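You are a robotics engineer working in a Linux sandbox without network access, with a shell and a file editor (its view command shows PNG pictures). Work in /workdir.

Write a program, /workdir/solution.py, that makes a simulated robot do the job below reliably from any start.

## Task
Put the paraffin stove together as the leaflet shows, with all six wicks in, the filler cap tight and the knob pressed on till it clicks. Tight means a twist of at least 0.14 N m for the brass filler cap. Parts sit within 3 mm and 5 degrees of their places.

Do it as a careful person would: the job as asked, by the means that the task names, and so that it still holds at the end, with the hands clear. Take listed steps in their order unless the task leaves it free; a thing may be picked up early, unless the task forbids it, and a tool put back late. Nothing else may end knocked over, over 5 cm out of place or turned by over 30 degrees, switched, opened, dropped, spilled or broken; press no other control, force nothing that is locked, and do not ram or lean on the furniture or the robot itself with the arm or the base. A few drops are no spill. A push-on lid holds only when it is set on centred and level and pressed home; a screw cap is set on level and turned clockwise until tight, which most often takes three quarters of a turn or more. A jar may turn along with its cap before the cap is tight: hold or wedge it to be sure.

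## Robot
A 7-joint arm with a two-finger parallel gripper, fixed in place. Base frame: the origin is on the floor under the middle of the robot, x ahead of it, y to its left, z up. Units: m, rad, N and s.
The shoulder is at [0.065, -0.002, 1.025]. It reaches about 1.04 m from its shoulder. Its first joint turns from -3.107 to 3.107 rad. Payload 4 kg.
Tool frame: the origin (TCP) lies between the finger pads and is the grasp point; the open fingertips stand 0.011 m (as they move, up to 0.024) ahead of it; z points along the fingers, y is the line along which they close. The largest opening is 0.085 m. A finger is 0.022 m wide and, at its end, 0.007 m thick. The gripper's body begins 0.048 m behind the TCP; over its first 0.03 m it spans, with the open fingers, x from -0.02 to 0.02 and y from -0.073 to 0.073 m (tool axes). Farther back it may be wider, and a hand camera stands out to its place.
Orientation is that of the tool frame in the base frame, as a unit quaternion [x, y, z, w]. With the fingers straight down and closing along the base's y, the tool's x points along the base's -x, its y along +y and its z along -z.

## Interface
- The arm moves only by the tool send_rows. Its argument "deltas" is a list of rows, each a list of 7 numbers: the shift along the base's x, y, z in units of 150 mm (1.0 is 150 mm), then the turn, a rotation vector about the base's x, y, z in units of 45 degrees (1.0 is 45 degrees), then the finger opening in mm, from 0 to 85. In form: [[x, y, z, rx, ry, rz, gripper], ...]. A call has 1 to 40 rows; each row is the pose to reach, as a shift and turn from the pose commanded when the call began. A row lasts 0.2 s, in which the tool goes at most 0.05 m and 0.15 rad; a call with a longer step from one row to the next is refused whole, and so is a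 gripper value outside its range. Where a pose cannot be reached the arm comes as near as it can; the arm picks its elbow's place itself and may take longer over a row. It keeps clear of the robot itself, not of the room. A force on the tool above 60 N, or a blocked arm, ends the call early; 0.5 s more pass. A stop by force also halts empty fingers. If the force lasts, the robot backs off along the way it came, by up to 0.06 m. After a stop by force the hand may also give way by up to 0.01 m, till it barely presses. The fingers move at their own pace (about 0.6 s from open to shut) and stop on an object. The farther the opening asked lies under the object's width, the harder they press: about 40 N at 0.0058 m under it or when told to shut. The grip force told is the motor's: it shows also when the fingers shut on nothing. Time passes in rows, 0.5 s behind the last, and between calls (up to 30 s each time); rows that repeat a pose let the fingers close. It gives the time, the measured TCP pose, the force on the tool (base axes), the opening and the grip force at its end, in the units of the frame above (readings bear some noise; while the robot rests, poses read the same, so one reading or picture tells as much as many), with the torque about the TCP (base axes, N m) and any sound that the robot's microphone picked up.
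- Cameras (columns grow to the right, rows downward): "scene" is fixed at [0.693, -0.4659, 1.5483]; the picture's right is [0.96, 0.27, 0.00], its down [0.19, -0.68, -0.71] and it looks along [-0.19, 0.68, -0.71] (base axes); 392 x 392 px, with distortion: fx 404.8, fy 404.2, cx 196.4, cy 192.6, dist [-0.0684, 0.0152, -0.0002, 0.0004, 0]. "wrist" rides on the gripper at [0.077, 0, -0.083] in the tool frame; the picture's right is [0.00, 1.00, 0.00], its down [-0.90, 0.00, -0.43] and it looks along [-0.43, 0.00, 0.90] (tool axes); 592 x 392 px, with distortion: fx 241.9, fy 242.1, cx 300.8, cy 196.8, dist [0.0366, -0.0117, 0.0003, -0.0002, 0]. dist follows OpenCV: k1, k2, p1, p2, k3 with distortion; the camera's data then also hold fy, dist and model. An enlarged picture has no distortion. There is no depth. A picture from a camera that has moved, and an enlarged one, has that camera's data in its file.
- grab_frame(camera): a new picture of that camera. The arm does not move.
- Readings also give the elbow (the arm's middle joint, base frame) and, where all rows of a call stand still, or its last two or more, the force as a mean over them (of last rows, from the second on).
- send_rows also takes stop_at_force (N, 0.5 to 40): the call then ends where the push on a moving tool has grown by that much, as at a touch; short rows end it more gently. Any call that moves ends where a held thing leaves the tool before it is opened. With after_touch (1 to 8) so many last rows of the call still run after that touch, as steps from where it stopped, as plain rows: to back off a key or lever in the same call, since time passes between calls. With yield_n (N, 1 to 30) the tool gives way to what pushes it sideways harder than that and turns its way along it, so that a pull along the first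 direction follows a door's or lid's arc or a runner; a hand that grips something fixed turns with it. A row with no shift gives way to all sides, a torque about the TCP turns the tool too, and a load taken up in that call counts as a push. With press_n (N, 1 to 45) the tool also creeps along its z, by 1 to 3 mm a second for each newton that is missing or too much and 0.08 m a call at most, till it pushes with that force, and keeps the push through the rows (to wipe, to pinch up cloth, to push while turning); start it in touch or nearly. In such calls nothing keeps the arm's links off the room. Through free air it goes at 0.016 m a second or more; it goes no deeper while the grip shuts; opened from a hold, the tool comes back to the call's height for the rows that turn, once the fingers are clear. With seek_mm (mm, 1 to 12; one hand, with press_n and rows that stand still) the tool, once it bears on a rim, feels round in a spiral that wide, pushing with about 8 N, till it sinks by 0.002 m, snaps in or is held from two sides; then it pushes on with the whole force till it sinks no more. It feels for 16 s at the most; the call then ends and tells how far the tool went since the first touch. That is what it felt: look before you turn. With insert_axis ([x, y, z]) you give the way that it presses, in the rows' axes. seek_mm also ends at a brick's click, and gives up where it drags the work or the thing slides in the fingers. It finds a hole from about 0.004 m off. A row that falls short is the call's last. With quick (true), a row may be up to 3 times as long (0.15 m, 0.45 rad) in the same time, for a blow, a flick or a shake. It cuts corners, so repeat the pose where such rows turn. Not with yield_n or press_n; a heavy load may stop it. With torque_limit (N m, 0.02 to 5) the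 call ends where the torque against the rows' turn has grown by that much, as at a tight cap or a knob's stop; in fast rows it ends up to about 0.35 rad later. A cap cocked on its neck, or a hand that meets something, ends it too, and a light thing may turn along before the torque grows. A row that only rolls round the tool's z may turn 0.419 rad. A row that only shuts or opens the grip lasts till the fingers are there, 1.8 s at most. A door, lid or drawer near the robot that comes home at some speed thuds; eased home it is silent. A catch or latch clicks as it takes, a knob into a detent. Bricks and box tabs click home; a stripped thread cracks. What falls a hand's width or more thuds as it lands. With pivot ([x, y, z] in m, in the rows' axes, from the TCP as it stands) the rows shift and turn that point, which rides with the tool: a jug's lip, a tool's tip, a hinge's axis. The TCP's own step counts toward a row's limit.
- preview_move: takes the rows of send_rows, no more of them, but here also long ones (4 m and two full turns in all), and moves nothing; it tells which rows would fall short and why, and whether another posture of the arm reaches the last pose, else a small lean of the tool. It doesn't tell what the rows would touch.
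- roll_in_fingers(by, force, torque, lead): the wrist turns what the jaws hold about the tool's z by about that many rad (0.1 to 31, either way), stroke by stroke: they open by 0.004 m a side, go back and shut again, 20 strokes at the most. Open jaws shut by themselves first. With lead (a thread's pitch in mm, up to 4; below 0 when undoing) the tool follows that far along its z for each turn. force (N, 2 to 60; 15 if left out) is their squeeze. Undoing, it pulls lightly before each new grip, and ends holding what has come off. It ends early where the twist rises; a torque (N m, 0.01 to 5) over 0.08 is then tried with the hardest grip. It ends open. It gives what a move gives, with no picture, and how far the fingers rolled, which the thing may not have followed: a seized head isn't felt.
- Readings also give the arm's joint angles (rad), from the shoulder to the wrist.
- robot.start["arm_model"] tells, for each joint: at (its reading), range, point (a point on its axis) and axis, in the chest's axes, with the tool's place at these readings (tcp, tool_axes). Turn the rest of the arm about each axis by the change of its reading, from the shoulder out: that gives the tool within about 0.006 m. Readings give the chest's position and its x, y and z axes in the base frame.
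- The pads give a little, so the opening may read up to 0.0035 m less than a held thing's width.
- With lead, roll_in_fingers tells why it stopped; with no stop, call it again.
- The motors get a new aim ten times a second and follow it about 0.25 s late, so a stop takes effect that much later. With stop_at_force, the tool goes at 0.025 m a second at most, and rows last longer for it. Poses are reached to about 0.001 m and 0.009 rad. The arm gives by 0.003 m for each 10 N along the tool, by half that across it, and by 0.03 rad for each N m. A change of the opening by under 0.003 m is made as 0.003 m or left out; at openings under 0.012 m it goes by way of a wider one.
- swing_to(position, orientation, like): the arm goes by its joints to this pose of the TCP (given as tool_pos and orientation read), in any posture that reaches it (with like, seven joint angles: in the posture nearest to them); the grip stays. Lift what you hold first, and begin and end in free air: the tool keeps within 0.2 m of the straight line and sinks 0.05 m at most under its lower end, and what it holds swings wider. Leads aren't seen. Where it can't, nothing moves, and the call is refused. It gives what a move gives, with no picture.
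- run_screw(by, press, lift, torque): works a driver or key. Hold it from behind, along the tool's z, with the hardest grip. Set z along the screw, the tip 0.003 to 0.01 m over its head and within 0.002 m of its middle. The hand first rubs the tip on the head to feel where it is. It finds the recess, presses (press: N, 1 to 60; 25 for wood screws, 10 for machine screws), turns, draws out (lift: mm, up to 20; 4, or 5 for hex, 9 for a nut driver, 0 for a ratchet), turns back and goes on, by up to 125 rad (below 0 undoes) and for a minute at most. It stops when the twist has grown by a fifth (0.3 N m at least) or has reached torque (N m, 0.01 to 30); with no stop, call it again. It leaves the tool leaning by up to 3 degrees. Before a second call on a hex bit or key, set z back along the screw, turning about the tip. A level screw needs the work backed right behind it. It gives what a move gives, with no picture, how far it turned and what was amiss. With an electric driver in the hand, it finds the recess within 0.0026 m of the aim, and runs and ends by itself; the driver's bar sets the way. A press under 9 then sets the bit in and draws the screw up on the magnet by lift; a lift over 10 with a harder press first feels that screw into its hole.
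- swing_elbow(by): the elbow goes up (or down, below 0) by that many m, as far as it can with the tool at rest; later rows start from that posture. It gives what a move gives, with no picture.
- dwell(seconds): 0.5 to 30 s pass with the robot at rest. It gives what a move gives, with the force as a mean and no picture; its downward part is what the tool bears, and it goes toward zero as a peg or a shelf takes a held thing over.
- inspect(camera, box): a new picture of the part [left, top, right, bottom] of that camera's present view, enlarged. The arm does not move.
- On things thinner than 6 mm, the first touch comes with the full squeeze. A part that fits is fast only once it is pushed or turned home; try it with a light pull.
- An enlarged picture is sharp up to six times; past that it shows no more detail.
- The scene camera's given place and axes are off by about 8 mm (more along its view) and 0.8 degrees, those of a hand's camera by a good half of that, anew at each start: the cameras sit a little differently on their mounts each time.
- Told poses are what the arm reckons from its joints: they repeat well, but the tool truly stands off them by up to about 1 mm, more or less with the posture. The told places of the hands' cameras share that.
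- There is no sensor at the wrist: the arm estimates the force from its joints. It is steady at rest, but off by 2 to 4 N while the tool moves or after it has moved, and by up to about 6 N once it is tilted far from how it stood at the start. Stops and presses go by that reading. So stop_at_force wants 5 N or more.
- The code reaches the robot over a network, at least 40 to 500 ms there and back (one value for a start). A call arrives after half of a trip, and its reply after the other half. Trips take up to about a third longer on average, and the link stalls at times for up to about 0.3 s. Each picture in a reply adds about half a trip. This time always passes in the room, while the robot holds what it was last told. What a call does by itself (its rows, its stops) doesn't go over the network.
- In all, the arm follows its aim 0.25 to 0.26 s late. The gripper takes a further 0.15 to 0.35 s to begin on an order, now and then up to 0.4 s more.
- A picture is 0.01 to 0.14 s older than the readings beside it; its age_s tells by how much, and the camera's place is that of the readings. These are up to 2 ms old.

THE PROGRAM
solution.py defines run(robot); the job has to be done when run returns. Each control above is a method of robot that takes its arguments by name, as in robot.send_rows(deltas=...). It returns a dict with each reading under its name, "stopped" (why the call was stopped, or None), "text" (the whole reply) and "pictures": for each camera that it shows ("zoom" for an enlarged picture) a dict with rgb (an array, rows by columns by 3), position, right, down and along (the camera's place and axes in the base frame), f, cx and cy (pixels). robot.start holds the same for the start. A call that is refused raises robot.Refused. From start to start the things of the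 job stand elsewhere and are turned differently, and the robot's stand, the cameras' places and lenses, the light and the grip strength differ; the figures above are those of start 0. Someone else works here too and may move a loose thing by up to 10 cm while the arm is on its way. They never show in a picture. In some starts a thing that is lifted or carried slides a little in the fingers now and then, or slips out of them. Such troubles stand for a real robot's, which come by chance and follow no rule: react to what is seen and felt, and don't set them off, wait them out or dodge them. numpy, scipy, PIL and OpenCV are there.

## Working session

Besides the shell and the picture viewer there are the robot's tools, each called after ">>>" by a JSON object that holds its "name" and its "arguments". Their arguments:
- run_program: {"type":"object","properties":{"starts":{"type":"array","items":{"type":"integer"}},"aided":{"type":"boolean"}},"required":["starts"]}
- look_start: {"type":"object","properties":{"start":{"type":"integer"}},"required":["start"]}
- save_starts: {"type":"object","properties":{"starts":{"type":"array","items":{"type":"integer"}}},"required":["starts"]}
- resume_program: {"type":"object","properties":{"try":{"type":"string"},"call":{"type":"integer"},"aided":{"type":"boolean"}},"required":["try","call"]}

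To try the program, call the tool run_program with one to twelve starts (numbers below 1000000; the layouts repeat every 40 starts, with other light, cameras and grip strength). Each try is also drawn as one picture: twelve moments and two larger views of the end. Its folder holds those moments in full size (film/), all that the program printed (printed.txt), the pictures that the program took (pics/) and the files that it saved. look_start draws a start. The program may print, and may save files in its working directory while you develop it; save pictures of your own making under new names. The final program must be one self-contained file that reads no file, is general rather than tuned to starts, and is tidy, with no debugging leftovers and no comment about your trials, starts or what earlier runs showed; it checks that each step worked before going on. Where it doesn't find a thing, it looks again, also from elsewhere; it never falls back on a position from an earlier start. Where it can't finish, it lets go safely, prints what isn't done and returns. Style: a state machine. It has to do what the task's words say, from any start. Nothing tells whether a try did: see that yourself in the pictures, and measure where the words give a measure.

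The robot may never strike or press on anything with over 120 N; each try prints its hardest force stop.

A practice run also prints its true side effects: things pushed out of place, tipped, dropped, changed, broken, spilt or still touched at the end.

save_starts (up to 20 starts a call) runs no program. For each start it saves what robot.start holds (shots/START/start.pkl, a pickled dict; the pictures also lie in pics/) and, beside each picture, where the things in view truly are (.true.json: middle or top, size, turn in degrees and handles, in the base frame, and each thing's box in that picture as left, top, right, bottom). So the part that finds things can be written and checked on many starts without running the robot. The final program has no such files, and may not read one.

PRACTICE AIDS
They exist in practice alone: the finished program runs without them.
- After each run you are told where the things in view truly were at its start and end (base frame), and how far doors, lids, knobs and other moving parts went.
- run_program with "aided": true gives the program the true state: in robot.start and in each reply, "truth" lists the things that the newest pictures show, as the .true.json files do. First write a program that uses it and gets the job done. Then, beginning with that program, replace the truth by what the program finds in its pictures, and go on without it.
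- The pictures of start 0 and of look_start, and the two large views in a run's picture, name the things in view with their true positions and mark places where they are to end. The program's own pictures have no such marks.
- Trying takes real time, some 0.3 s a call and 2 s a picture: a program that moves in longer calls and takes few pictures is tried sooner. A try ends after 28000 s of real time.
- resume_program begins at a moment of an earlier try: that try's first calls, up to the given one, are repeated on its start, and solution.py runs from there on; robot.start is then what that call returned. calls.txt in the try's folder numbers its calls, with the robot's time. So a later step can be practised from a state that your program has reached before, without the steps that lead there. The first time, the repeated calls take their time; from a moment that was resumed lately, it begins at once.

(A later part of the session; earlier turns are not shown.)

```bash
cd /workdir; cat src/a_head.py src/b_geom.py src/c_shapes.py
```

```text
"""Puts the paraffin stove together in the leaflet's order.

Every part has a model of its edges and colours. The wrist camera finds the parts with these models, measures each
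one again just before it is gripped and once more in the hand, and checks it on its seat. A state machine takes one
part after the other through find, pick, carry, seat, fasten and check.

Poses are 4 x 4 matrices in the base frame. Lengths are in metres, those in the tables of shapes in millimetres.
"""
import re
from collections import namedtuple
from functools import cached_property
from itertools import product

import cv2
import numpy as np
from scipy import ndimage
from scipy.spatial.transform import Rotation

MM = 0.001
DEG = np.pi / 180
UP = np.array([0.0, 0.0, 1.0])
SHOULDER = np.array([0.065, -0.002, 1.025])


# ---------------------------------------------------------------- geometry

def norm(v):
    return np.linalg.norm(v, axis=-1)


def unit(v):
    v = np.asarray(v, float)
    return v / np.maximum(norm(v), 1e-12)[..., None]


def wrap(angle, period=2 * np.pi):
    return (angle + period / 2) % period - period / 2


def compass(angle):
    """Level unit vectors at these angles from the x axis."""
    return np.stack([np.cos(angle), np.sin(angle), np.zeros_like(angle, float)], -1)


def bearing(v):
    return float(np.arctan2(v[1], v[0]))


def angle_between(a, b):
    return float(np.arctan2(norm(np.cross(a, b)), np.dot(a, b)))


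def flat_distance(a, b):
    return float(np.hypot(a[0] - b[0], a[1] - b[1]))


def at_height(point, z):
    return np.array([point[0], point[1], z], float)


def frame(origin=(0, 0, 0), rotvec=(0, 0, 0)):
    pose = np.eye(4)
    pose[:3, :3] = cv2.Rodrigues(np.array(rotvec, float))[0]
    pose[:3, 3] = origin
    return pose


def frames(shifts, rotvecs=None):
    poses = np.tile(np.eye(4), (len(shifts), 1, 1))
    poses[:, :3, 3] = shifts
    if rotvecs is not None:
        poses[:, :3, :3] = Rotation.from_rotvec(rotvecs).as_matrix()
    return poses


def spin(angle):
    return frame(rotvec=UP * angle)


def origin(pose):
    return pose[:3, 3].copy()


def axis(pose):
    return pose[:3, 2].copy()


def yaw(pose):
    return bearing(pose[:3, 0])


def rotvec_of(pose):
    return Rotation.from_matrix(pose[:3, :3]).as_rotvec()


def inverse(pose):
    return np.linalg.inv(pose)


def apply(pose, points):
    return np.asarray(points) @ pose[:3, :3].T + pose[:3, 3]


def moved(pose, shift):
    pose = pose.copy()
    pose[:3, 3] += shift
    return pose


def turned(pose, rotvec, pivot):
    return frame(pivot, rotvec) @ frame(-np.asarray(pivot)) @ pose


def swing(a, b):
    """The rotation vector of the shortest turn from direction a to direction b."""
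    return unit(np.cross(a, b)) * angle_between(a, b)


def grid(half, step, u=(1, 0, 0), v=(0, 1, 0)):
    """Shifts that fill a square in the plane of u and v."""
    ticks = np.arange(-round(half / step), round(half / step) + 1) * step
    return (ticks[:, None, None] * np.array(u) + ticks[None, :, None] * np.array(v)).reshape(-1, 3)


def tilt_of(pose):
    return angle_between(axis(pose), UP)


def hand_down(point, heading, pitch=0.0):
    """The tool at a point, fingers down, its camera toward heading; pitch swings the fingers to the camera's side."""
    return frame(point, UP * heading) @ frame(rotvec=(np.pi, 0, 0)) @ frame(rotvec=(0, pitch, 0))


def heading_of(tool):
    return bearing(tool[:3, 1]) + np.pi / 2


def pitch_of(tool):
    return float(np.arctan2(tool[2, 0], -tool[2, 2]))


def azimuth_of(point):
    return bearing(point - SHOULDER)


def rod_coordinates(points, rods):
    """For each point and each rod: the distance along the rod's axis from its foot, and the offset from the axis."""
    offset = np.asarray(points)[..., None, :] - rods[:, 0:3]
    along = (offset * rods[:, 3:6]).sum(-1)
    return along, offset - along[..., None] * rods[:, 3:6]


def place_rods(pose, rods):
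    """Rods are hollow cylinders, one to a row: foot (3), direction (3), length, inner radius, outer radius."""
    return np.hstack([apply(pose, rods[:, 0:3]), rods[:, 3:6] @ pose[:3, :3].T, rods[:, 6:]])


def rod_distances(points, rods):
    """How far each point is from each rod; below zero inside it."""
    along, offset = rod_coordinates(points, rods)
    radius = norm(offset)
    across = np.maximum(radius - rods[:, 8], np.where(rods[:, 7] > 0, rods[:, 7] - radius, -1))
    beyond = np.maximum(-along, along - rods[:, 6])
    return np.hypot(np.maximum(across, 0), np.maximum(beyond, 0)) + np.minimum(np.maximum(across, beyond), 0)


def columns_over(rods):
    """Upright columns that cover these rods, one to a row: x, y, radius, top."""
    columns = []
    for rod in rods:
        slant = norm(rod[3:5])
        lower, upper = sorted([rod[0:3], rod[0:3] + rod[3:6] * rod[6]], key=lambda end: end[2])
        for x, y, z in np.linspace(upper, lower, round(slant * rod[6] / max(rod[8], 8 * MM)) + 1):
            columns.append([x, y, rod[8], z + rod[8] * slant])
    return np.reshape(columns, (-1, 4))


def behind_rods(points, eye, rods):
    """Whether the line from each point to the eye runs through one of the rods."""
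    along, offset = rod_coordinates(points, rods)
    eye_along, eye_offset = rod_coordinates(eye, rods)
    rise, run = eye_along - along + 1e-12, eye_offset - offset
    ends = np.stack([-along / rise, (rods[:, 6] - along) / rise])
    first, last = np.maximum(ends.min(0), 0), np.minimum(ends.max(0), 1)
    speed = (run * run).sum(-1) + 1e-12
    nearest = -(offset * run).sum(-1) / speed
    miss = (offset * offset).sum(-1) - nearest ** 2 * speed

    def share_within(radius):
        half = np.sqrt(np.maximum(radius ** 2 - miss, 0) / speed)
        return np.maximum(np.minimum(last, nearest + half) - np.maximum(first, nearest - half), 0)

    inside = share_within(rods[:, 8] - 0.2 * MM) - share_within(rods[:, 7])
    return (inside * norm(eye - points)[:, None] > 1.5 * MM).any(1)


def behind_boxes(points, eye, boxes):
    """Whether the line from each point to the eye runs through one of the boxes, given as pairs of corners."""
    ends = (boxes - points[:, None, None]) / (eye - points + 1e-12)[:, None, None]
    return (np.maximum(ends.min(2).max(-1), 0) < np.minimum(ends.max(2).min(-1), 1)).any(1)


# ---------------------------------------------------------------- what the things look like

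COLOURS = {
    "red": lambda r, g, b: (r > 2.2 * g + 8) & (r > 2.2 * b + 8),
    "brass": lambda r, g, b: (r > 1.15 * g) & (r < 2.2 * g) & (r > 2.4 * b + 8),
    "green": lambda r, g, b: (g > 1.45 * r + 3) & (g > 1.15 * b),
    "wood": lambda r, g, b: (r > 1.02 * g) & (g > 1.15 * b) & (r < 4 * b) & (r > 90),
    "white": lambda r, g, b: (b > 0.72 * r) & (r > 0.97 * b) & (r > 140),
    "pale": lambda r, g, b: (b > 0.5 * r) & (r > 0.97 * b) & (g < 1.15 * r) & (r > 55),
    "black": lambda r, g, b: (r < 55) & (g < 45) & (b < 45) & (g < 1.3 * r + 4),
    "dull": lambda r, g, b: (r < 2 * b + 5) & (b < r + 2) & (g < 1.05 * r + 2) & (g > 0.7 * r) & (r > 20) & (r < 170),
    "grey": lambda r, g, b: (r < 1.5 * b + 10) & (b < 1.4 * r + 10) & (g < 1.25 * r + 8) & (g > 0.7 * r - 8),
}
COLOURS.update({"not " + name: lambda r, g, b, test=COLOURS[name]: ~test(r, g, b) for name in ("red", "brass", "wood")})
EDGE_BINS = 8

# An edge's cue is the mix of red, green and blue that is stronger inside the edge than outside it.
ANY, LIGHT, RED, GREEN = np.zeros(3), unit([1, 1, 1]), np.array([1, 0, 0]), np.array([0, 1, 0])
REDDER, GREENER, WARMER = unit([1, -1, 0]), unit([-1, 1, 0]), unit([1, 0, -1])


def circle(count):
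    return compass((np.arange(count) + 0.5) * 2 * np.pi / count)


def marks_round(radius):
    """The directions in which a circle of this radius (mm) is sampled."""
    return circle(int(np.clip(8 * np.sqrt(radius), 12, 60)))


def layer_of(colour):
    return EDGE_BINS + list(COLOURS).index(colour)


class Shape:
    """The edges, colours and solids of a rigid thing. Its z runs up its axis from its foot."""

    def __init__(self, dark=False):
        self.dark = dark                    # whether only its outline shows
        self.edges = np.zeros((0, 12))      # point, tangent, outward direction, cue
        self.sides = np.zeros((0, 5))       # radius, height, cue of points on the outline of a round side
        self.paints = np.zeros((0, 4))      # point, layer of its colour
        self.halos = []                     # radius, layer of a colour that shows all round the thing
        self.rods = np.zeros((0, 9))
        self._surfaces = {}

    def _add_edges(self, points, tangents, outward, cue):
        rows = np.hstack(np.broadcast_arrays(points * MM, tangents, outward, cue))
        self.edges = np.vstack([self.edges, rows])
        return self

    def rim(self, radius, z, cue=ANY, at=0):
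        out = marks_round(radius)
        return self._add_edges(at + out * radius + UP * z, np.cross(UP, out), out, cue)

    def line(self, a, b, outward):
        along = np.subtract(b, a)
        return self._add_edges(np.linspace(a, b, int(norm(along) / 7) + 2), unit(along), unit(outward), ANY)

    def side(self, radius, bottom, top, cue=ANY):
        heights = np.linspace(bottom, top, int(1.5 * np.sqrt(top - bottom)) + 1)
        self.sides = np.vstack([self.sides] + [[radius * MM, z * MM, *cue] for z in heights])
        return self

    def dab(self, colour, *points):
        self.paints = np.vstack([self.paints, np.c_[np.multiply(points, MM), np.full(len(points), layer_of(colour))]])
        return self

    def paint(self, colour, radius, *heights, at=0):
        return self.dab(colour, *[at + out * radius + UP * z for z in heights for out in marks_round(radius)[::2]])

    def halo(self, colour, radius):
        self.halos.append((radius * MM, layer_of(colour)))
        return self

    def rod(self, a, b, inner, outer):
        along = np.subtract(b, a)
        row = [*np.multiply(a, MM), *unit(along), norm(along) * MM, inner * MM, outer * MM]
        self.rods = np.vstack([self.rods, row])
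        return self

    def tube(self, inner, outer, bottom, top, at=0):
        return self.rod(at + UP * bottom, at + UP * top, inner, outer)

    def include(self, other, pose):
        """Adds the rims, colours and solids of another shape at a pose."""
        turn = pose[:3, :3].T
        edges = other.edges
        self.edges = np.vstack([self.edges, np.c_[apply(pose, edges[:, 0:3]), edges[:, 3:6] @ turn,
                                                  edges[:, 6:9] @ turn, edges[:, 9:12]]])
        self.paints = np.vstack([self.paints, np.c_[apply(pose, other.paints[:, :3]), other.paints[:, 3]]])
        self.rods = np.vstack([self.rods, place_rods(pose, other.rods)])

    def edges_from(self, eye):
        """All edges as they appear from a point in the shape's own frame."""
        rows = [self.edges]
        radius, z, cue = self.sides[:, 0:1], self.sides[:, 1:2], self.sides[:, 2:]
        aside = np.arccos(np.minimum(radius[:, 0] / max(norm(eye[:2]), 1e-6), 1))
        for sign in (-1, 1):
            out = compass(bearing(eye) + sign * aside)
            rows.append(np.hstack(np.broadcast_arrays(out * radius + UP * z, UP, out, cue))[aside > 0.5])
        return np.vstack(rows)

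    def halos_from(self, eye):
        """The colour marks round the shape as it appears from a point in its own frame."""
        ring = apply(frame(rotvec=swing(UP, eye - self.middle)), circle(24))
        marks = [np.c_[self.middle + ring * radius, np.full(len(ring), layer)] for radius, layer in self.halos]
        return np.reshape(marks, (-1, 4))

    def surface(self, spacing):
        """Points on the sides and ends of the solids, at most this far apart."""
        if spacing not in self._surfaces:
            points = []
            for rod in self.rods:
                length, inner, outer = rod[6:9]
                rings = [(outer, z) for z in np.linspace(0, length, int(length / spacing) + 2)]
                rings += product(np.arange(outer - spacing, inner, -spacing), (0, length))
                own = [circle(int(2 * np.pi * radius / spacing) + 6) * radius + UP * z for radius, z in rings]
                points.append(apply(frame(rod[0:3], swing(UP, rod[3:6])), np.vstack(own)))
            self._surfaces[spacing] = np.vstack(points)
        return self._surfaces[spacing]

    def apart(self, pose, other):
        """How far any point of the shape has to go from one pose to the other."""
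        return norm(apply(pose, self.skin) - apply(other, self.skin)).max()

    @property
    def skin(self):
        return self.surface(30 * MM)

    @cached_property
    def middle(self):
        return (self.skin.min(0) + self.skin.max(0)) / 2

    @cached_property
    def extent(self):
        return norm(self.skin - self.middle).max()


DECK = 85
TUBES = [33 * compass(angle * DEG) for angle in range(0, 360, 60)]
SOCKETS = [82 * compass(angle * DEG) for angle in (90, 210, 330)]
NECK = 84 * compass(-90 * DEG)
SPINDLE = 84 * compass(30 * DEG)
RACK_HOLES = [np.array([x, y, 5.0]) for x in range(-84, 85, 42) for y in (-22, 22)]


def tank_shape():
    shape = Shape().tube(0, 104, 0, 48).tube(0, 95, 48, 56).tube(0, 78, 56, 60)
    shape.tube(0, 24.5, 56, DECK).tube(0, 16.4, DECK, 92).tube(41.1, 61.5, 56, DECK).tube(47.7, 52.4, DECK, 92)
    shape.tube(0, 3, 56, 99, SPINDLE).tube(0, 7, 56, 87, SPINDLE).tube(0, 11, 56, 100, NECK)
    shape.rim(16.4, 92).rim(41.1, DECK, -LIGHT).rim(52.4, 92).rim(61.5, DECK, REDDER)
    shape.rim(104.1, 48, GREENER).rim(8.7, 100, -RED, NECK).rim(11, 100, RED, NECK)
    shape.paint("green", 72, 62).paint("green", 92, 57).paint("brass", 10, 100, at=NECK)
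    for at in TUBES:
        shape.rim(8.56, DECK, RED, at).tube(5.3, 8.56, 56, DECK, at)
    for at in SOCKETS:
        shape.rim(7.96, DECK, -GREEN, at).rim(10.6, DECK, GREEN, at).tube(6.3, 10.6, 56, DECK, at)
    return shape


def rack_shape():
    shape = Shape()
    for sign in (-1, 1):
        shape.line((-98, 40 * sign, 22), (98, 40 * sign, 22), (0, sign, 0))
        shape.line((100.5 * sign, -38, 22), (100.5 * sign, 38, 22), (sign, 0, 0))
        for y in (7.5 * sign, 22 * sign, 29 * sign):
            shape.rod((-100, y, 11), (100, y, 11), 0, 11)
    for x, y in product(range(-63, 64, 42), (-28, 0, 28)):
        shape.dab("wood", (x, y, 22))
    for x, y in [*product((-80, -30, 30, 80), (-53, 53)), *product((-113, 113), (-20, 20))]:
        shape.dab("not wood", (x, y, 0))
    return shape


def knob_shape():
    shape = Shape().tube(0, 13.9, 0, 16.5).tube(0, 12.4, 16.5, 18)
    shape.rim(13.9, 16.5, RED).rim(13.9, 0, REDDER).rim(4, 0, -RED).side(14.2, 2, 15, REDDER)
    return shape.paint("red", 10, 0, 18).paint("red", 4, 18).paint("red", 14, 8).halo("not red", 19.5)


def cap_shape():
    shape = Shape().tube(0, 15.8, 0, 15.8).tube(0, 14.8, 15.8, 17)
    shape.rim(16, 16, RED).rim(15.8, -0.5, WARMER).rim(12, 0, -RED).side(16, 2, 14, WARMER)
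    shape.paint("brass", 12, 17).paint("brass", 5, 17).paint("brass", 16, 8).paint("brass", 14.5, 0)
    return shape.halo("not brass", 21)


def wick_shape():
    shape = Shape().tube(0, 5, 3, 52).tube(0, 4, 0, 54)
    shape.rim(4, 54.2).rim(4.95, 16.6).rim(5, 3.8).side(4.95, 19, 51).side(4.95, 5, 15)
    return shape.paint("pale", 2.5, 54).paint("pale", 5, 28, 38, 48).paint("brass", 5, 5, 9, 13)


def inner_shape():
    shape = Shape().tube(0, 23, 0, 59).tube(0, 22, 59, 60)
    shape.rim(21.9, 60.2).rim(23, 58).rim(22.9, 0).rim(20, 0).side(23, 4, 56)
    return shape.paint("dull", 17, 60).paint("dull", 8, 60).paint("dull", 23, 20, 40)


def outer_shape():
    shape = Shape().tube(41.5, 44.4, 0, 70)
    shape.rim(41.5, 70).rim(44.4, 70).rim(41.5, 0).rim(44.4, 0).side(44.4, 4, 66)
    return shape.paint("grey", 43, 0, 70)


def chimney_shape():
    shape = Shape().tube(56.1, 59, 0, 95)
    shape.rim(56.1, 95, -GREEN).rim(59, 95).rim(56.1, 0, -GREENER).rim(59, 0, GREENER).side(59, 4, 91, GREENER)
    return shape.paint("green", 57.5, 0, 95).paint("green", 59, 45).paint("green", 56, 45)


def leg_shape():
    shape = Shape().tube(0, 6, 0, 132).tube(0, 9, 132, 135).tube(0, 4, 135, 139).tube(0, 2, 139, 147)
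    shape.rim(8.9, 135).rim(4.1, 135.4).rim(1, 147).rim(6, 1.8).side(5.95, 4, 66).side(5.95, 70, 128)
    return shape.paint("grey", 6.5, 135).paint("grey", 6, 110)


def ring_shape():
    shape = Shape(dark=True).tube(61.9, 76, 0, 4).tube(88, 104.8, 0, 4).tube(101.4, 104.8, 4, 16.6)
    shape.rim(61.9, 0, LIGHT).rim(61.9, 4, LIGHT).rim(104.8, 16.6, -LIGHT).rim(104.8, 0, -LIGHT)
    for at in SOCKETS:
        shape.rim(4.3, 2, LIGHT, at)
    return shape.paint("black", 70, 0, 4).paint("black", 95, 0, 4)


def pan_shape():
    shape = Shape().tube(52.7, 60, 0, 8.5).tube(52.7, 71, 8.5, 10.6)
    shape.rim(52.7, 10.6).rim(71, 10.6).paint("grey", 62, 10.6)
    for quarter in range(4):
        along, across = compass(quarter * 90 * DEG), compass((quarter + 1) * 90 * DEG)
        shape.rod(UP * 28.5, UP * 28.5 + along * 71, 0, 2.5).rod(UP * 20, UP * 20 + along * 71, 0, 2.5)
        for out in (across, -across):
            shape.line(along * 8 + out * 2.5 + UP * 31, along * 68 + out * 2.5 + UP * 31, out)
    return shape


# A way to hold a part. The pads close along the shape's y on the point contact (mm), where it is width (mm) thick.
# The angle between the fingers and the part's axis lies within leans (degrees).
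# The hand may come slewed (a rotation vector in degrees) where the closing jaws turn the part into line.
Hold = namedtuple("Hold", "leans contact width slew cost", defaults=((0, 0, 0), 0))


def by_the_wall(leans, radius, z, width, cant=0):
    return [Hold(leans, (0, side * radius, z), width, (-side * cant, 0, 0), 0.3 * cant) for side in (1, -1)]


class Kind:
    """A kind of thing and how it is handled.

    symmetry: the turn (degrees) about its axis after which it looks the same; 0 if it is round.
    lean: the angle (degrees) between the fingers and its axis that suits it best.
    grip_turn: its holds are as good after any turn about its axis by a multiple of this angle (degrees).
    tilts: the angles (degrees) between its axis and the vertical at which it rests on a bare table.
    """

    def __init__(self, name, shape, holds=(), symmetry=0, lean=10, grip_turn=15, tilts=(0, 90, 180)):
        self.name, self.shape, self.holds, self.tilts = name, shape, holds, tilts
        self.symmetry, self.lean, self.grip_turn = symmetry * DEG, lean * DEG, grip_turn * DEG


TANK = Kind("tank", tank_shape(), symmetry=360, tilts=[0])
RACK = Kind("rack", rack_shape(), symmetry=180, tilts=[0])
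KNOB = Kind("knob", knob_shape(), [Hold((0, 120), (0, 0, 11), 27.5), Hold((125, 180), (0, 0, 7), 27.5)])
CAP = Kind("filler cap", cap_shape(), [Hold((0, 120), (0, 0, 10.5), 31.6), Hold((125, 180), (0, 0, 6.5), 31.6)])
WICK = Kind("wick", wick_shape(), lean=15,
            holds=[Hold((0, 30), (0, 0, 48), 10), Hold((35, 130), (0, 0, 42), 10), Hold((135, 180), (0, 0, 10), 10)])
INNER = Kind("inner sleeve", inner_shape(), lean=15,
             holds=[Hold((0, 30), (0, 0, 46), 45), Hold((35, 130), (0, 0, 40), 45), Hold((135, 180), (0, 0, 16), 45)])
OUTER = Kind("outer sleeve", outer_shape(), by_the_wall((0, 20), 43, 61, 4) + by_the_wall((25, 50), 43, 59, 4),
             tilts=(0, 90))
CHIMNEY = Kind("chimney", chimney_shape(), by_the_wall((0, 50), 57.5, 84, 2.5), tilts=(0, 90))
LEG = Kind("leg", leg_shape(), lean=15, tilts=(0, 90),
           holds=[Hold((0, 25), (0, 0, 128), 17.7), Hold((40, 130), (0, 0, 105), 12)])
RING = Kind("top ring", ring_shape(), symmetry=120, lean=0, tilts=[0],
            holds=[*by_the_wall((5, 10), 103.1, 14.4, 2.5),
                   *(hold for cant in (0, 8, 16) for hold in by_the_wall((0, 0), 103.1, 12.5, 2.5, cant))])
PAN = Kind("pan support", pan_shape(), symmetry=90, lean=25, grip_turn=90, tilts=[0],
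           holds=[Hold((0, 50), (-out, 0, 20), 6, (0, 0, slew), 0.1 * abs(slew) + 0.03 * (out - 24))
                  for out in (24, 36) for slew in (0, -12, 12, -22, 22)])

# seat: where the part's foot comes to rest (mm, tank's frame). entry: its foot's height where it meets its guide.
# drop: from how far over its seat it slides home by itself. sink: how far it goes down when it is made fast.
Step = namedtuple("Step", "kind seat entry drop sink", defaults=(0, 0))
STEPS = [
    Step(KNOB, SPINDLE + UP * 89.4, 99, sink=1.1),
    Step(CAP, NECK + UP * 92, 100, sink=4),
    *[Step(WICK, TUBES[k] + UP * 55, 85, drop=21) for k in (1, 2, 0, 3, 5, 4)],
    Step(INNER, UP * DECK, 109),
    Step(OUTER, UP * DECK, 109),
    Step(CHIMNEY, UP * DECK, 106),
    *[Step(LEG, at + UP * 55, 85, drop=14) for at in SOCKETS],
    Step(RING, UP * 190, 202),
    Step(PAN, UP * 185.5, 195),
]
```

```bash
cd /workdir; cat src/d_view.py src/e_arm.py
```

```text
# ---------------------------------------------------------------- pictures

def fingertip(width):
    """How far the fingertips stand ahead of the TCP at this opening."""
    return np.sqrt(0.0575 ** 2 - (width / 2 - 0.0057) ** 2) - 0.033


def finger_boxes(width):
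    """Boxes in the tool frame round what the wrist camera sees of the hand."""
    tip, half = fingertip(width), width / 2
    one_side = np.array([
        [[-0.012, half - 0.0005, tip - 0.040], [0.012, half + 0.009, tip + 0.001]],
        [[-0.009, half, tip - 0.040], [0.009, half + 0.016, tip - 0.004]],
        [[-0.020, max(half - 0.008, 0.003), -0.1], [0.020, 0.075, tip - 0.039]],
        [[-0.030, 0.0, -0.1], [0.030, 0.04, -0.066]]])
    return np.vstack([one_side, one_side * [1, -1, 1]])


def between_pads(points, width):
    """Which of these points in the tool frame lie between the finger pads."""
    return (abs(points - UP * (fingertip(width) - 0.019)) < (0.011, width / 2 + 0.002, 0.018)).all(-1)


# Points on edges in a shape's frame and in the camera's, with their normals in the picture, their cues, and how much
# of their length shows.
Edges = namedtuple("Edges", "points local normals cues weights")


class Mount:
    """Where a camera truly sits, seen from where the robot tells that it sits."""

    def __init__(self):
        self.offset = np.eye(4)


class View:
    """A picture, with its camera and the hand that shows in it."""

    def __init__(self, picture, mount, tool=None, width=None):
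        self.rgb = picture["rgb"]
        self.focal, self.centre = picture["f"], np.array([picture["cx"], picture["cy"]])
        self.size = np.array(self.rgb.shape[1::-1])
        self.told = frame(picture["position"])
        u, _, vt = np.linalg.svd(np.transpose([picture["right"], picture["down"], picture["along"]]))
        self.told[:3, :3] = u @ vt
        self.mount, self.tool, self.width = mount, tool, width
        self._layers = {}

    @property
    def camera(self):
        return self.told @ self.mount.offset

    @cached_property
    def smooth(self):
        return cv2.GaussianBlur(self.rgb.astype(np.float32), (0, 0), 1.1)

    @cached_property
    def _edges(self):
        """The picture's edge pixels, and the direction across each in units of a bin."""
        tone = np.sqrt(self.smooth + 10) * 250
        dx, dy = cv2.Sobel(tone, -1, 1, 0), cv2.Sobel(tone, -1, 0, 1)
        xx, xy, yy = (dx * dx).sum(2), (dx * dy).sum(2), (dy * dy).sum(2)
        strength = np.sqrt(xx + yy)
        across = np.arctan2(2 * xy, xx - yy) / 2
        floor = np.clip(np.percentile(strength, 25), 30, 150)
        slope = [np.clip(strength * part(across), -32000, 32000).astype(np.int16) for part in (np.cos, np.sin)]
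        return cv2.Canny(*slope, 2.5 * floor, 5 * floor, L2gradient=True) > 0, across * EDGE_BINS / np.pi

    def region_of(self, seeds):
        """The smooth patches of the picture in which these points lie."""
        tone = np.log(cv2.GaussianBlur(self.smooth, (0, 0), 0.8) + 25)
        slope = norm(np.dstack([cv2.Sobel(tone, -1, 1, 0), cv2.Sobel(tone, -1, 0, 1)])) / 8
        smooth = cv2.erode((slope < 0.035).astype(np.uint8), np.ones((3, 3)))
        labels = cv2.connectedComponents(smooth, connectivity=4)[1]
        pixels = self.project(seeds)
        columns, rows = pixels[self.holds(pixels)].astype(int).T
        votes = np.bincount(labels[rows, columns], minlength=labels.max() + 1)
        votes[0] = 0
        return cv2.dilate((votes >= 4)[labels].astype(np.uint8), np.ones((5, 5))) > 0

    def layer(self, index):
        """Each pixel's distance from the nearest edge of one direction, or from the nearest pixel of one colour."""
        if index not in self._layers:
            if index < EDGE_BINS:
                edges, across = self._edges
                marked = edges & (abs(wrap(across - index, EDGE_BINS)) < 0.85)
            else:
                marked = list(COLOURS.values())[index - EDGE_BINS](*cv2.split(self.smooth))
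            self._layers[index] = np.minimum(cv2.distanceTransform((~marked).astype(np.uint8), cv2.DIST_L2, 3), 999)
        return self._layers[index]

    def pixels(self, local):
        """Where points given in the camera's frame fall in the picture."""
        return local[..., :2] / np.maximum(local[..., 2:], 1e-3) * self.focal + self.centre

    def project(self, points):
        return self.pixels(apply(inverse(self.camera), points))

    def holds(self, pixels, margin=2):
        return ((pixels >= margin) & (pixels < self.size - 1 - margin)).all(-1)

    def looks(self, colour, points):
        """Which of these points show in that colour."""
        pixels = self.project(points)
        columns, rows = np.clip(pixels, 0, self.size - 1).astype(int).T
        return self.holds(pixels) & COLOURS[colour](*self.smooth[rows, columns].T)

    def on_plane(self, pixels, z):
        """The points at height z that these pixels show."""
        rays = np.c_[(pixels - self.centre) / self.focal, np.ones(len(pixels))] @ self.camera[:3, :3].T
        return origin(self.camera) + rays * (z - self.camera[2, 3]) / np.minimum(rays[:, 2:], -1e-3)

    def unhidden(self, points, rods):
        """Which points neither the hand nor one of these solids hides."""
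        eye = origin(self.camera)
        hidden = behind_rods(points, eye, rods)
        if self.tool is not None:
            to_tool = inverse(self.tool)
            hidden |= behind_boxes(apply(to_tool, points), apply(to_tool, eye), finger_boxes(self.width))
        return ~hidden

    def edges_of(self, shape, pose, blockers):
        """The edges of a shape that are not hidden."""
        eye = apply(inverse(pose), origin(self.camera))
        edges = shape.edges_from(eye)
        edges = edges[~behind_rods(edges[:, 0:3] + shape.dark * (edges[:, 0:3] - eye), eye, shape.rods)]
        edges = edges[self.unhidden(apply(pose, edges[:, 0:3]), blockers)]
        to_camera = inverse(self.camera) @ pose
        local = apply(to_camera, edges[:, 0:3])
        sight_plane = np.cross(unit(local), edges[:, 3:6] @ to_camera[:3, :3].T)
        sight_plane *= np.sign((sight_plane * (edges[:, 6:9] @ to_camera[:3, :3].T)).sum(1) + 1e-12)[:, None]
        return Edges(edges[:, 0:3], local, unit(sight_plane[:, :2]), edges[:, 9:12], norm(sight_plane))

    def paints_of(self, shape, pose, blockers):
        """The colour marks of a shape that are neither hidden nor in the fingers' shade: their points and layers."""
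        paints = np.vstack([shape.paints, shape.halos_from(apply(inverse(pose), origin(self.camera)))])
        seen = self.unhidden(apply(pose, paints[:, :3]), np.vstack([place_rods(pose, shape.rods), blockers]))
        seen &= ~between_pads(apply(inverse(self.tool) @ pose, paints[:, :3]), min(self.width, 0.012))
        return paints[seen, :3], paints[seen, 3].astype(int)

    def agreement(self, points, layers, weights, poses, tolerance):
        """For each pose of these marks: the weight of those that agree with the picture, and of those in it."""
        hits, counts = np.zeros(len(poses)), np.zeros(len(poses))
        to_camera = np.tensordot(inverse(self.camera)[:3], poses.T, (1, 1)).astype(np.float32)
        points, weights = np.c_[points, np.ones(len(points))].astype(np.float32), weights.astype(np.float32)
        for index in np.unique(layers):
            (x, y, z), weight = points[layers == index] @ to_camera, weights[layers == index]
            scale = np.float32(self.focal) / np.maximum(z, 1e-3)
            u, v = x * scale + np.float32(self.centre[0]), y * scale + np.float32(self.centre[1])
            distance = cv2.remap(self.layer(index), u, v, cv2.INTER_NEAREST, borderValue=-1)
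            limit = np.float32(tolerance) * scale * (1 if index < EDGE_BINS else 0.5) + 1.2
            inside = distance >= 0
            hits += weight @ (np.maximum(1 - (distance / limit) ** 2, 0) * inside)
            counts += weight @ inside
        return np.array([hits, counts])

    def find_edges(self, pixels, normals, cues, reach):
        """Looks along each normal, up to reach pixels either way, for an edge: its offset, and a weight."""
        steps = np.arange(-np.ceil(reach) - 1, np.ceil(reach) + 1.1, 0.5)
        line = (pixels[:, None] + steps[:, None] * normals[:, None]).astype(np.float32)
        colours = cv2.remap(self.smooth, line[..., 0], line[..., 1], cv2.INTER_LINEAR)
        fall = (colours[:, :-4] - colours[:, 4:]) / 2
        strength = np.where(cues.any(1)[:, None], (fall * cues[:, None]).sum(2), norm(fall) * 0.8)
        before, here, after = strength[:, :-2], strength[:, 1:-1], strength[:, 2:]
        steps = steps[3:-3]
        peaks = (here >= before) & (here > after) & (here > 1.2)
        merit = np.sqrt(np.maximum(here, 0)) * peaks * np.exp(-0.7 * (steps / reach) ** 2)
        best = np.arange(len(pixels)), merit.argmax(1)
        bend = np.minimum(before[best] - 2 * here[best] + after[best], -1e-6)
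        offsets = steps[best[1]] + 0.25 * (before[best] - after[best]) / bend * peaks[best]
        inside = self.holds(line[:, 0]) & self.holds(line[:, -1])
        return offsets, peaks[best] * inside * np.minimum(here[best] / 5, 1)


# ---------------------------------------------------------------- finding shapes in pictures

NO_RODS = np.zeros((0, 9))
NO_SHIFT = np.zeros((1, 3))
CELL = 0.09
PLAY_UNITS = np.repeat([MM, DEG], 3)
SCATTER = np.vstack([np.zeros(6), np.random.default_rng(0).uniform(-1, 1, (6000, 6))])


class Match(namedtuple("Match", "score size pose")):
    """A pose of a shape, the share of its edges and colours that the pictures confirm, and how much of it shows."""

    @property
    def merit(self):
        return (self.score - 0.1) * self.size


def best_of(matches):
    return max(matches, key=lambda found: found.merit, default=Match(0, 0, None))


def match_among(views, shape, pose, trials, tolerance, blockers):
    """The best of these trial poses, which all lie near a pose."""
    edge, paint = np.zeros((2, len(trials))), np.zeros((2, len(trials)))
    middles = trials[:, :3, :3] @ shape.middle + trials[:, :3, 3]
    box = np.array(list(product(*zip(middles.min(0) - shape.extent, middles.max(0) + shape.extent))))
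    for view in views:
        corners = view.project(box)
        if (corners.max(0) < 0).any() or (corners.min(0) > view.size).any():
            continue
        edges = view.edges_of(shape, pose, blockers)
        bins = np.round(np.arctan2(*edges.normals.T[::-1]) * EDGE_BINS / np.pi).astype(int) % EDGE_BINS
        edge += view.agreement(edges.points, bins, edges.weights, trials, tolerance)
        points, layers = view.paints_of(shape, pose, blockers)
        paint += view.agreement(points, layers, np.ones(len(layers)), trials, tolerance)
    few = 0.06 * (len(shape.edges) + 2 * len(shape.sides))
    scores = edge[0] / (edge[1] + few) * (paint[0] + 1) / (paint[1] + 1.5)
    best = scores.argmax()
    return Match(scores[best], edge[1, best], trials[best])


def match(views, shape, pose, shifts=NO_SHIFT, tolerance=0.7 * MM, blockers=NO_RODS):
    """Tries a shape at each shift from a pose and gives the best."""
    trials = np.tile(pose, (len(shifts), 1, 1))
    trials[:, :3, 3] += shifts
    return match_among(views, shape, pose, trials, tolerance, blockers)


def best_match(views, shape, poses, shifts=NO_SHIFT, tolerance=0.7 * MM, blockers=NO_RODS):
    return best_of(match(views, shape, pose, shifts, tolerance, blockers) for pose in poses)


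def hunt(views, shape, pose, spans, pivot, blockers=NO_RODS):
    """Closes in on a pose that is off by up to three shifts (mm) and three turns (degrees) in the frame pivot."""
    spans, on_pivot = spans * PLAY_UNITS, inverse(pivot) @ pose
    levers = np.r_[1, 1, 1, norm(np.cross(np.eye(3)[:, None], apply(on_pivot, shape.skin))).max(1)]
    sizes = MM * 1.15 ** np.arange(30)
    while True:
        counts = np.maximum(2 * spans * levers / sizes[:, None], 1).prod(1)
        size = sizes[np.argmax(counts < len(SCATTER) / 2)]
        offsets = SCATTER[:int(4 * counts[0]) + 20] * spans
        trials = frames(offsets[:, :3], offsets[:, 3:])
        found = match_among(views, shape, pivot @ on_pivot, pivot @ trials @ on_pivot, max(0.8 * size, MM), blockers)
        if size == sizes[0]:
            return found
        on_pivot = inverse(pivot) @ found.pose
        spans = np.minimum(spans, np.maximum(spans / 2, size / levers)) * 0.9


def sight(view, shape, pose, reach, blockers):
    """Pairs a shape's edge points with edges in a picture, each given as a plane through the camera."""
    edges = view.edges_of(shape, pose, blockers)
    points, local, normals, cues, weights = (part[view.holds(view.pixels(edges.local))] for part in edges)
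    if not len(points):
        return view, points, local, weights
    pixels, pixel_size = view.pixels(local), np.median(local[:, 2]) / view.focal
    offsets, strengths = view.find_edges(pixels, normals, cues, max(reach / pixel_size, 1.5))
    rays = (pixels + offsets[:, None] * normals - view.centre) / view.focal
    planes = unit(np.c_[normals, -(normals * rays).sum(1)])
    return view, points, planes, weights * strengths / (0.4 * MM + pixel_size) ** 2


def fit(views, shape, pose, play, pivot=None, blockers=NO_RODS, reaches=(1.5, 1, 0.6, 0.5), apparent=None):
    """Moves a shape till its edges lie on those in the pictures.

    play tells how far the pose may be off: three shifts (mm) and three turns (degrees) in the frame pivot.
    reaches tell how far (mm) edges are looked for in each round. Given the pose at which the shape appears in each
    single view, the camera's mount is fitted too.
    """
    pivot = pose if pivot is None else pivot
    mount = views[0].mount
    play = np.r_[play, (4, 4, 8, 0.6, 0.6, 0.6) if apparent else np.zeros(6)] * np.tile(PLAY_UNITS, 2)
    change = np.r_[np.zeros(6), origin(mount.offset), rotvec_of(mount.offset)]
    fitted = pose
    for number, reach in enumerate(np.multiply(reaches, MM)):
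        apart = apparent and number == 0
        sights = [sight(view, shape, apparent[k] if apart else fitted, reach, blockers) for k, view in enumerate(views)]
        for softness in (30, 10, 3, 1, 1, 1) if apart else (1, 1, 1, 1):
            matrix, vector = np.eye(12), -change / np.maximum(play, 1e-9) * (play > 0)
            for view, points, planes, weights in sights:
                to_camera = inverse(view.camera)
                local = apply(to_camera @ fitted, points)
                errors = (local * planes).sum(1)
                pivot_planes = planes @ (to_camera @ pivot)[:3, :3]
                levers = apply(inverse(pivot) @ fitted, points) - change[:3]
                slopes = play * np.c_[pivot_planes, np.cross(levers, pivot_planes), -planes, -np.cross(local, planes)]
                weighted = slopes.T * (weights / (1 + (3 * errors / reach / softness) ** 2))
                matrix, vector = matrix + weighted @ slopes, vector - weighted @ errors
            change += play * np.linalg.solve(matrix, vector)
            fitted = pivot @ frame(change[0:3], change[3:6]) @ inverse(pivot) @ pose
            if apparent:
                mount.offset = frame(change[6:9], change[9:12])
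    return match(views, shape, fitted, blockers=blockers)


def scan(views, shape, stances, cells, step, count, ground=None, blockers=NO_RODS):
    """Tries a shape in each stance all over these cells, resting on the ground. Gives the best matches that differ."""
    found, best = [], []
    for cell, stance in product(cells, stances):
        pose, shifts = moved(stance, cell), grid(CELL / 2, step)
        if ground:
            lifts = ground.lifts(apply(pose, shape.surface(1.6 * step)), shifts)
            pose, shifts[:, 2] = moved(pose, UP * lifts.mean()), lifts - lifts.mean()
        found.append(match(views, shape, pose, shifts, step * 0.7, blockers))
    for candidate in sorted(found, key=lambda other: -other.merit):
        if len(best) < count and all(shape.apart(candidate.pose, other.pose) > 5 * step for other in best):
            best.append(candidate)
    return best


def settle(views, shape, pose, reach, turn=0.0, blockers=NO_RODS):
    """Fits a thing that rests as in this pose, but may stand up to reach away and be turned up to turn."""
    step = max(reach / 12, 0.8 * MM)
    poses = [turned(pose, UP * angle, apply(pose, shape.middle)) for angle in np.arange(-turn, turn + 1e-6, 2 * DEG)]
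    rough = best_match(views, shape, poses, grid(reach, step), max(step, 1.2 * MM), blockers).pose
    play = (3, 3, 0.3, 0, 0, 2 if turn else 0)
    stayed, shifted = (fit(views, shape, start, play, frame(apply(start, shape.middle)), blockers)
                       for start in (pose, rough))
    return stayed if stayed.score > shifted.score - 0.02 else shifted


def polish(views, shape, pose, step, spins, blockers):
    """Fits a thing in all its freedoms, from a pose that is off by a step or two and by any of these spins."""
    cube = np.array(list(product((-1, -0.5, 0, 0.5, 1), repeat=3)))
    pose = best_match(views, shape, [pose @ spin(angle) for angle in spins], cube * step, step * 0.7, blockers).pose
    for size in (step, 0.6 * step, 0.35 * step):
        turns = grid(1, 1) * size / shape.extent * 1.3
        poses = [pose @ turned(np.eye(4), turn, shape.middle) for turn in turns]
        pose = best_match(views, shape, poses, cube * size * 1.5, max(size * 0.7, MM), blockers).pose
    play = (2, 2, 2, 4, 4, 3 if len(spins) > 1 else 0)
    return fit(views, shape, pose, play, pose @ frame(shape.middle), blockers)


# ---------------------------------------------------------------- the arm

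UPPER_ARM, FOREARM, WRIST_TO_TCP = 0.4208, 0.3143, 0.31
LONGEST_REACH = 0.72    # from the shoulder to the middle of the wrist
ROW_TURN = 0.13
GRIP_DEPTH = 8 * MM     # from the point that is gripped to the fingertips


class Trouble(Exception):
    """A step did not go as planned."""


class Slipped(Trouble):
    """The part has left the fingers."""


class FellShort(Trouble):
    """The arm cannot take a pose from its present posture."""


def wrist_of(tool):
    """The middle of the wrist, from the shoulder."""
    return origin(tool) - WRIST_TO_TCP * axis(tool) - SHOULDER


def strain(tool):
    """How awkward a tool pose is for the arm with its elbow up; infinite where it is out of reach."""
    wrist = wrist_of(tool)
    stretch = norm(wrist)
    if not 0.27 < stretch < LONGEST_REACH:
        return np.inf
    side = compass(bearing(wrist) + np.pi / 2)
    droop = np.arccos((FOREARM ** 2 + stretch ** 2 - UPPER_ARM ** 2) / (2 * FOREARM * stretch))
    forearm = apply(frame(rotvec=side * droop), wrist / stretch)
    bend, hinge = angle_between(forearm, axis(tool)), np.cross(forearm, axis(tool))
    backward = angle_between(hinge, side) > 1.8
    roll = angle_between(-hinge if backward else hinge, -tool[:3, 1])
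    if bend > 2.0 or roll > 2.8:
        return np.inf
    return (max(stretch - 0.68, 0) * 25 + max(bend - 1.7, 0) * 3 + max(0.4 - bend, 0) * 4 + 1.5 * backward
            + 0.15 * roll + max(roll - 2.1, 0) * 2)


def within_reach(tool, pivot=(0, 0, 0)):
    """Leans a tool pose toward the robot, about a point in the tool's frame, as far as the arm needs to reach it."""
    side = compass(azimuth_of(origin(tool)) - np.pi / 2)
    for angle in np.arange(0, 45, 2) * DEG:
        leaning = turned(tool, side * angle, apply(tool, pivot)) if angle else tool
        if norm(wrist_of(leaning)) < LONGEST_REACH - 0.02 * (angle > 0):
            return leaning
    return tool


def drawn_back(tool, distance):
    return moved(tool, -axis(tool) * distance)


def hand_balls(width):
    """Balls (centre in the tool frame, radius) that fill the hand at this opening."""
    tip, half = fingertip(width) / MM, width / 2 / MM
    finger = [(x, half + 3.5, tip - back, 3.8) for x in (-7.5, 0, 7.5) for back in (3.5, 10, 17, 25, 33)]
    finger += [(0, half + 7.5, tip - back, 6) for back in (13, 21, 29, 37)]
    finger += [(x, half + 7, tip - 50, 10) for x in (-9, 9)] + [(x, half / 2 + 11, -55, 10) for x in (-9, 9)]
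    finger += [(0, half + 20, tip - 50, 10), (0, 38 + 0.6 * half, -50, 10), (0, 52 + 0.25 * half, -70, 12)]
    finger += [(0, 20, -75, 25), (70, 25, -168, 22)]
    body = [(0, 0, z, 47) for z in (-118, -160, -210, -260, -310)]
    body += [(84, 0, -94, 19), (57, 0, -105, 9), (-48, 0, -95, 24)]
    return np.vstack([finger, np.multiply(finger, (1, -1, 1, 1)), body]) * MM


def place_balls(pose, balls):
    return np.c_[apply(pose, balls[:, :3]), balls[:, 3]]


def blend(a, b, shares):
    """Poses between two tool poses. The hand turns the way that does not wind up its wrist."""
    azimuth_a, azimuth_b = azimuth_of(origin(a)), azimuth_of(origin(b))
    turn = wrap(heading_of(b) - azimuth_b) - wrap(heading_of(a) - azimuth_a) + wrap(azimuth_b - azimuth_a)
    if abs(wrap(turn)) < 0.5:
        turn = wrap(turn)
    rest = rotvec_of(inverse(spin(turn) @ a) @ b)
    poses = [spin(turn * share) @ a @ frame(rotvec=rest * share) for share in shares]
    for pose, share in zip(poses, shares):
        pose[:3, 3] = origin(a) + (origin(b) - origin(a)) * share
    return poses


def turn_along(poses):
    return sum(norm(rotvec_of(inverse(a) @ b)) for a, b in zip(poses, poses[1:]))


class Arm:
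    """The robot's controls and cameras, in poses of the base frame."""

    def __init__(self, robot):
        self.robot = robot
        self.sounds = []
        self.holding = False
        self._read(robot.start)
        self.opening = min(self.width, 0.085)
        self.mount = Mount()
        self.finder = View(robot.start["pictures"]["wrist"], self.mount)
        self.camera_in_tool = inverse(self.tool) @ self.finder.told

    def _read(self, reply):
        self.tool = self.aim = frame(reply["tool_pos"], Rotation.from_quat(reply["orientation"]).as_rotvec())
        self.force, self.width = np.array(reply["wrist_force"]), reply["gripper_width"]
        self.sounds.append(str(reply.get("heard") or ""))
        if self.holding and (self.width < 0.6 * MM or "left the tool" in (reply["stopped"] or "")):
            self.holding = False
            raise Slipped("the part has left the fingers")
        return reply

    def has_heard(self, word):
        return any(word in sound for sound in self.sounds)

    def _send(self, poses, **options):
        """Sends one row for each pose. Gives the reason if the robot stopped, and the number of rows that it tried."""
        rows = [[*(origin(pose) - origin(self.aim)) / 0.15, *rotvec_of(pose @ inverse(self.aim)) / (np.pi / 4),
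                 self.opening / MM] for pose in poses]
        reply = self._read(self.robot.send_rows(deltas=np.array(rows).tolist(), **options))
        short = re.search(r"out of reach\D*(\d+)", reply["text"])
        tried = int(short[1]) if short else len(poses)
        if short and not reply["stopped"]:
            self.aim = poses[tried - 1]
        return reply["stopped"], tried

    def follow(self, waypoints, step, leeway, **options):
        """Goes through these poses, falling short by leeway at most. Gives the reason if the robot stopped."""
        poses = []
        for a, b in zip([self.aim, *waypoints], waypoints):
            turn = turn_along(blend(a, b, np.linspace(0, 1, 5)))
            count = int(max(norm(origin(b) - origin(a)) / step, turn / ROW_TURN)) + 1
            poses += blend(a, b, np.arange(1, count + 1) / count)
        while poses:
            batch = poses[:38 if turn_along(poses[:38]) < 2.7 else 20]
            stopped, tried = self._send(batch + batch[-1:] * (len(batch) == len(poses)), **options)
            if stopped:
                return stopped
            if norm(origin(self.aim) - origin(self.tool)) + 0.1 * turn_along([self.aim, self.tool]) > leeway:
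                raise FellShort("the arm fell short")
            poses = poses[tried:]
        return None

    def move(self, *waypoints, step=0.045):
        stopped = self.follow(waypoints, step, 0.025)
        if stopped:
            raise Trouble(stopped)

    def feel(self, pose, limit=6):
        """Goes gently to a pose and stops at a touch. Tells whether there was one."""
        return self.follow([pose], 4 * MM, 5 * MM, stop_at_force=limit) is not None

    def rise(self, height):
        self.move(within_reach(moved(self.tool, UP * height)), step=0.01)

    def nudge(self, shift):
        """Shifts the aim a little and waits, so that the force read is the one at rest."""
        self._send([moved(self.aim, shift)] * 2)

    def set_opening(self, opening):
        self.holding, self.opening = False, opening
        self._send([self.aim])

    def swing_to(self, pose):
        """Goes to a pose by the joints, ending with the elbow up and the wrist unwound."""
        azimuth = azimuth_of(origin(pose))
        like = [azimuth, 0.3, 0.0, 1.4, 0.0, 1.3, float(wrap(heading_of(pose) - azimuth))]
        orientation = Rotation.from_matrix(pose[:3, :3]).as_quat()
        self._read(self.robot.swing_to(position=origin(pose).tolist(), orientation=orientation.tolist(), like=like))

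    def screw(self, turns, torque, lead):
        """Turns what lies between the fingers clockwise. Tells whether the twist rose to the torque."""
        reply = self._read(self.robot.roll_in_fingers(by=2 * np.pi * turns, force=20, torque=torque, lead=lead))
        self.opening = min(self.width, 0.085)
        return "torque" in (reply["stopped"] or "")

    def photo(self, points=None, margin=0.0):
        """A wrist picture, enlarged to these points and a margin round them."""
        size = self.finder.size
        low, high = np.zeros(2), size
        if points is not None:
            local = apply(inverse(self.tool @ self.camera_in_tool @ self.mount.offset), points)
            pixels = np.clip(self.finder.pixels(local), 0, size)
            middle = (pixels.min(0) + pixels.max(0)) / 2
            half = np.ptp(pixels, axis=0) * 0.52 + margin * self.finder.focal / max(np.median(local[:, 2]), 0.05)
            half = size * np.clip((half / size).max(), 1 / 11, 1 / 2)
            middle = np.clip(middle, half, size - half)
            low, high = middle - half, middle + half
        reply = self.robot.inspect(camera="wrist", box=np.r_[low, high].round().astype(int).tolist())
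        return View(reply["pictures"]["zoom"], self.mount, self.tool, self.width)

    def scene(self):
        return View(self.robot.grab_frame(camera="scene")["pictures"]["scene"], Mount())
```

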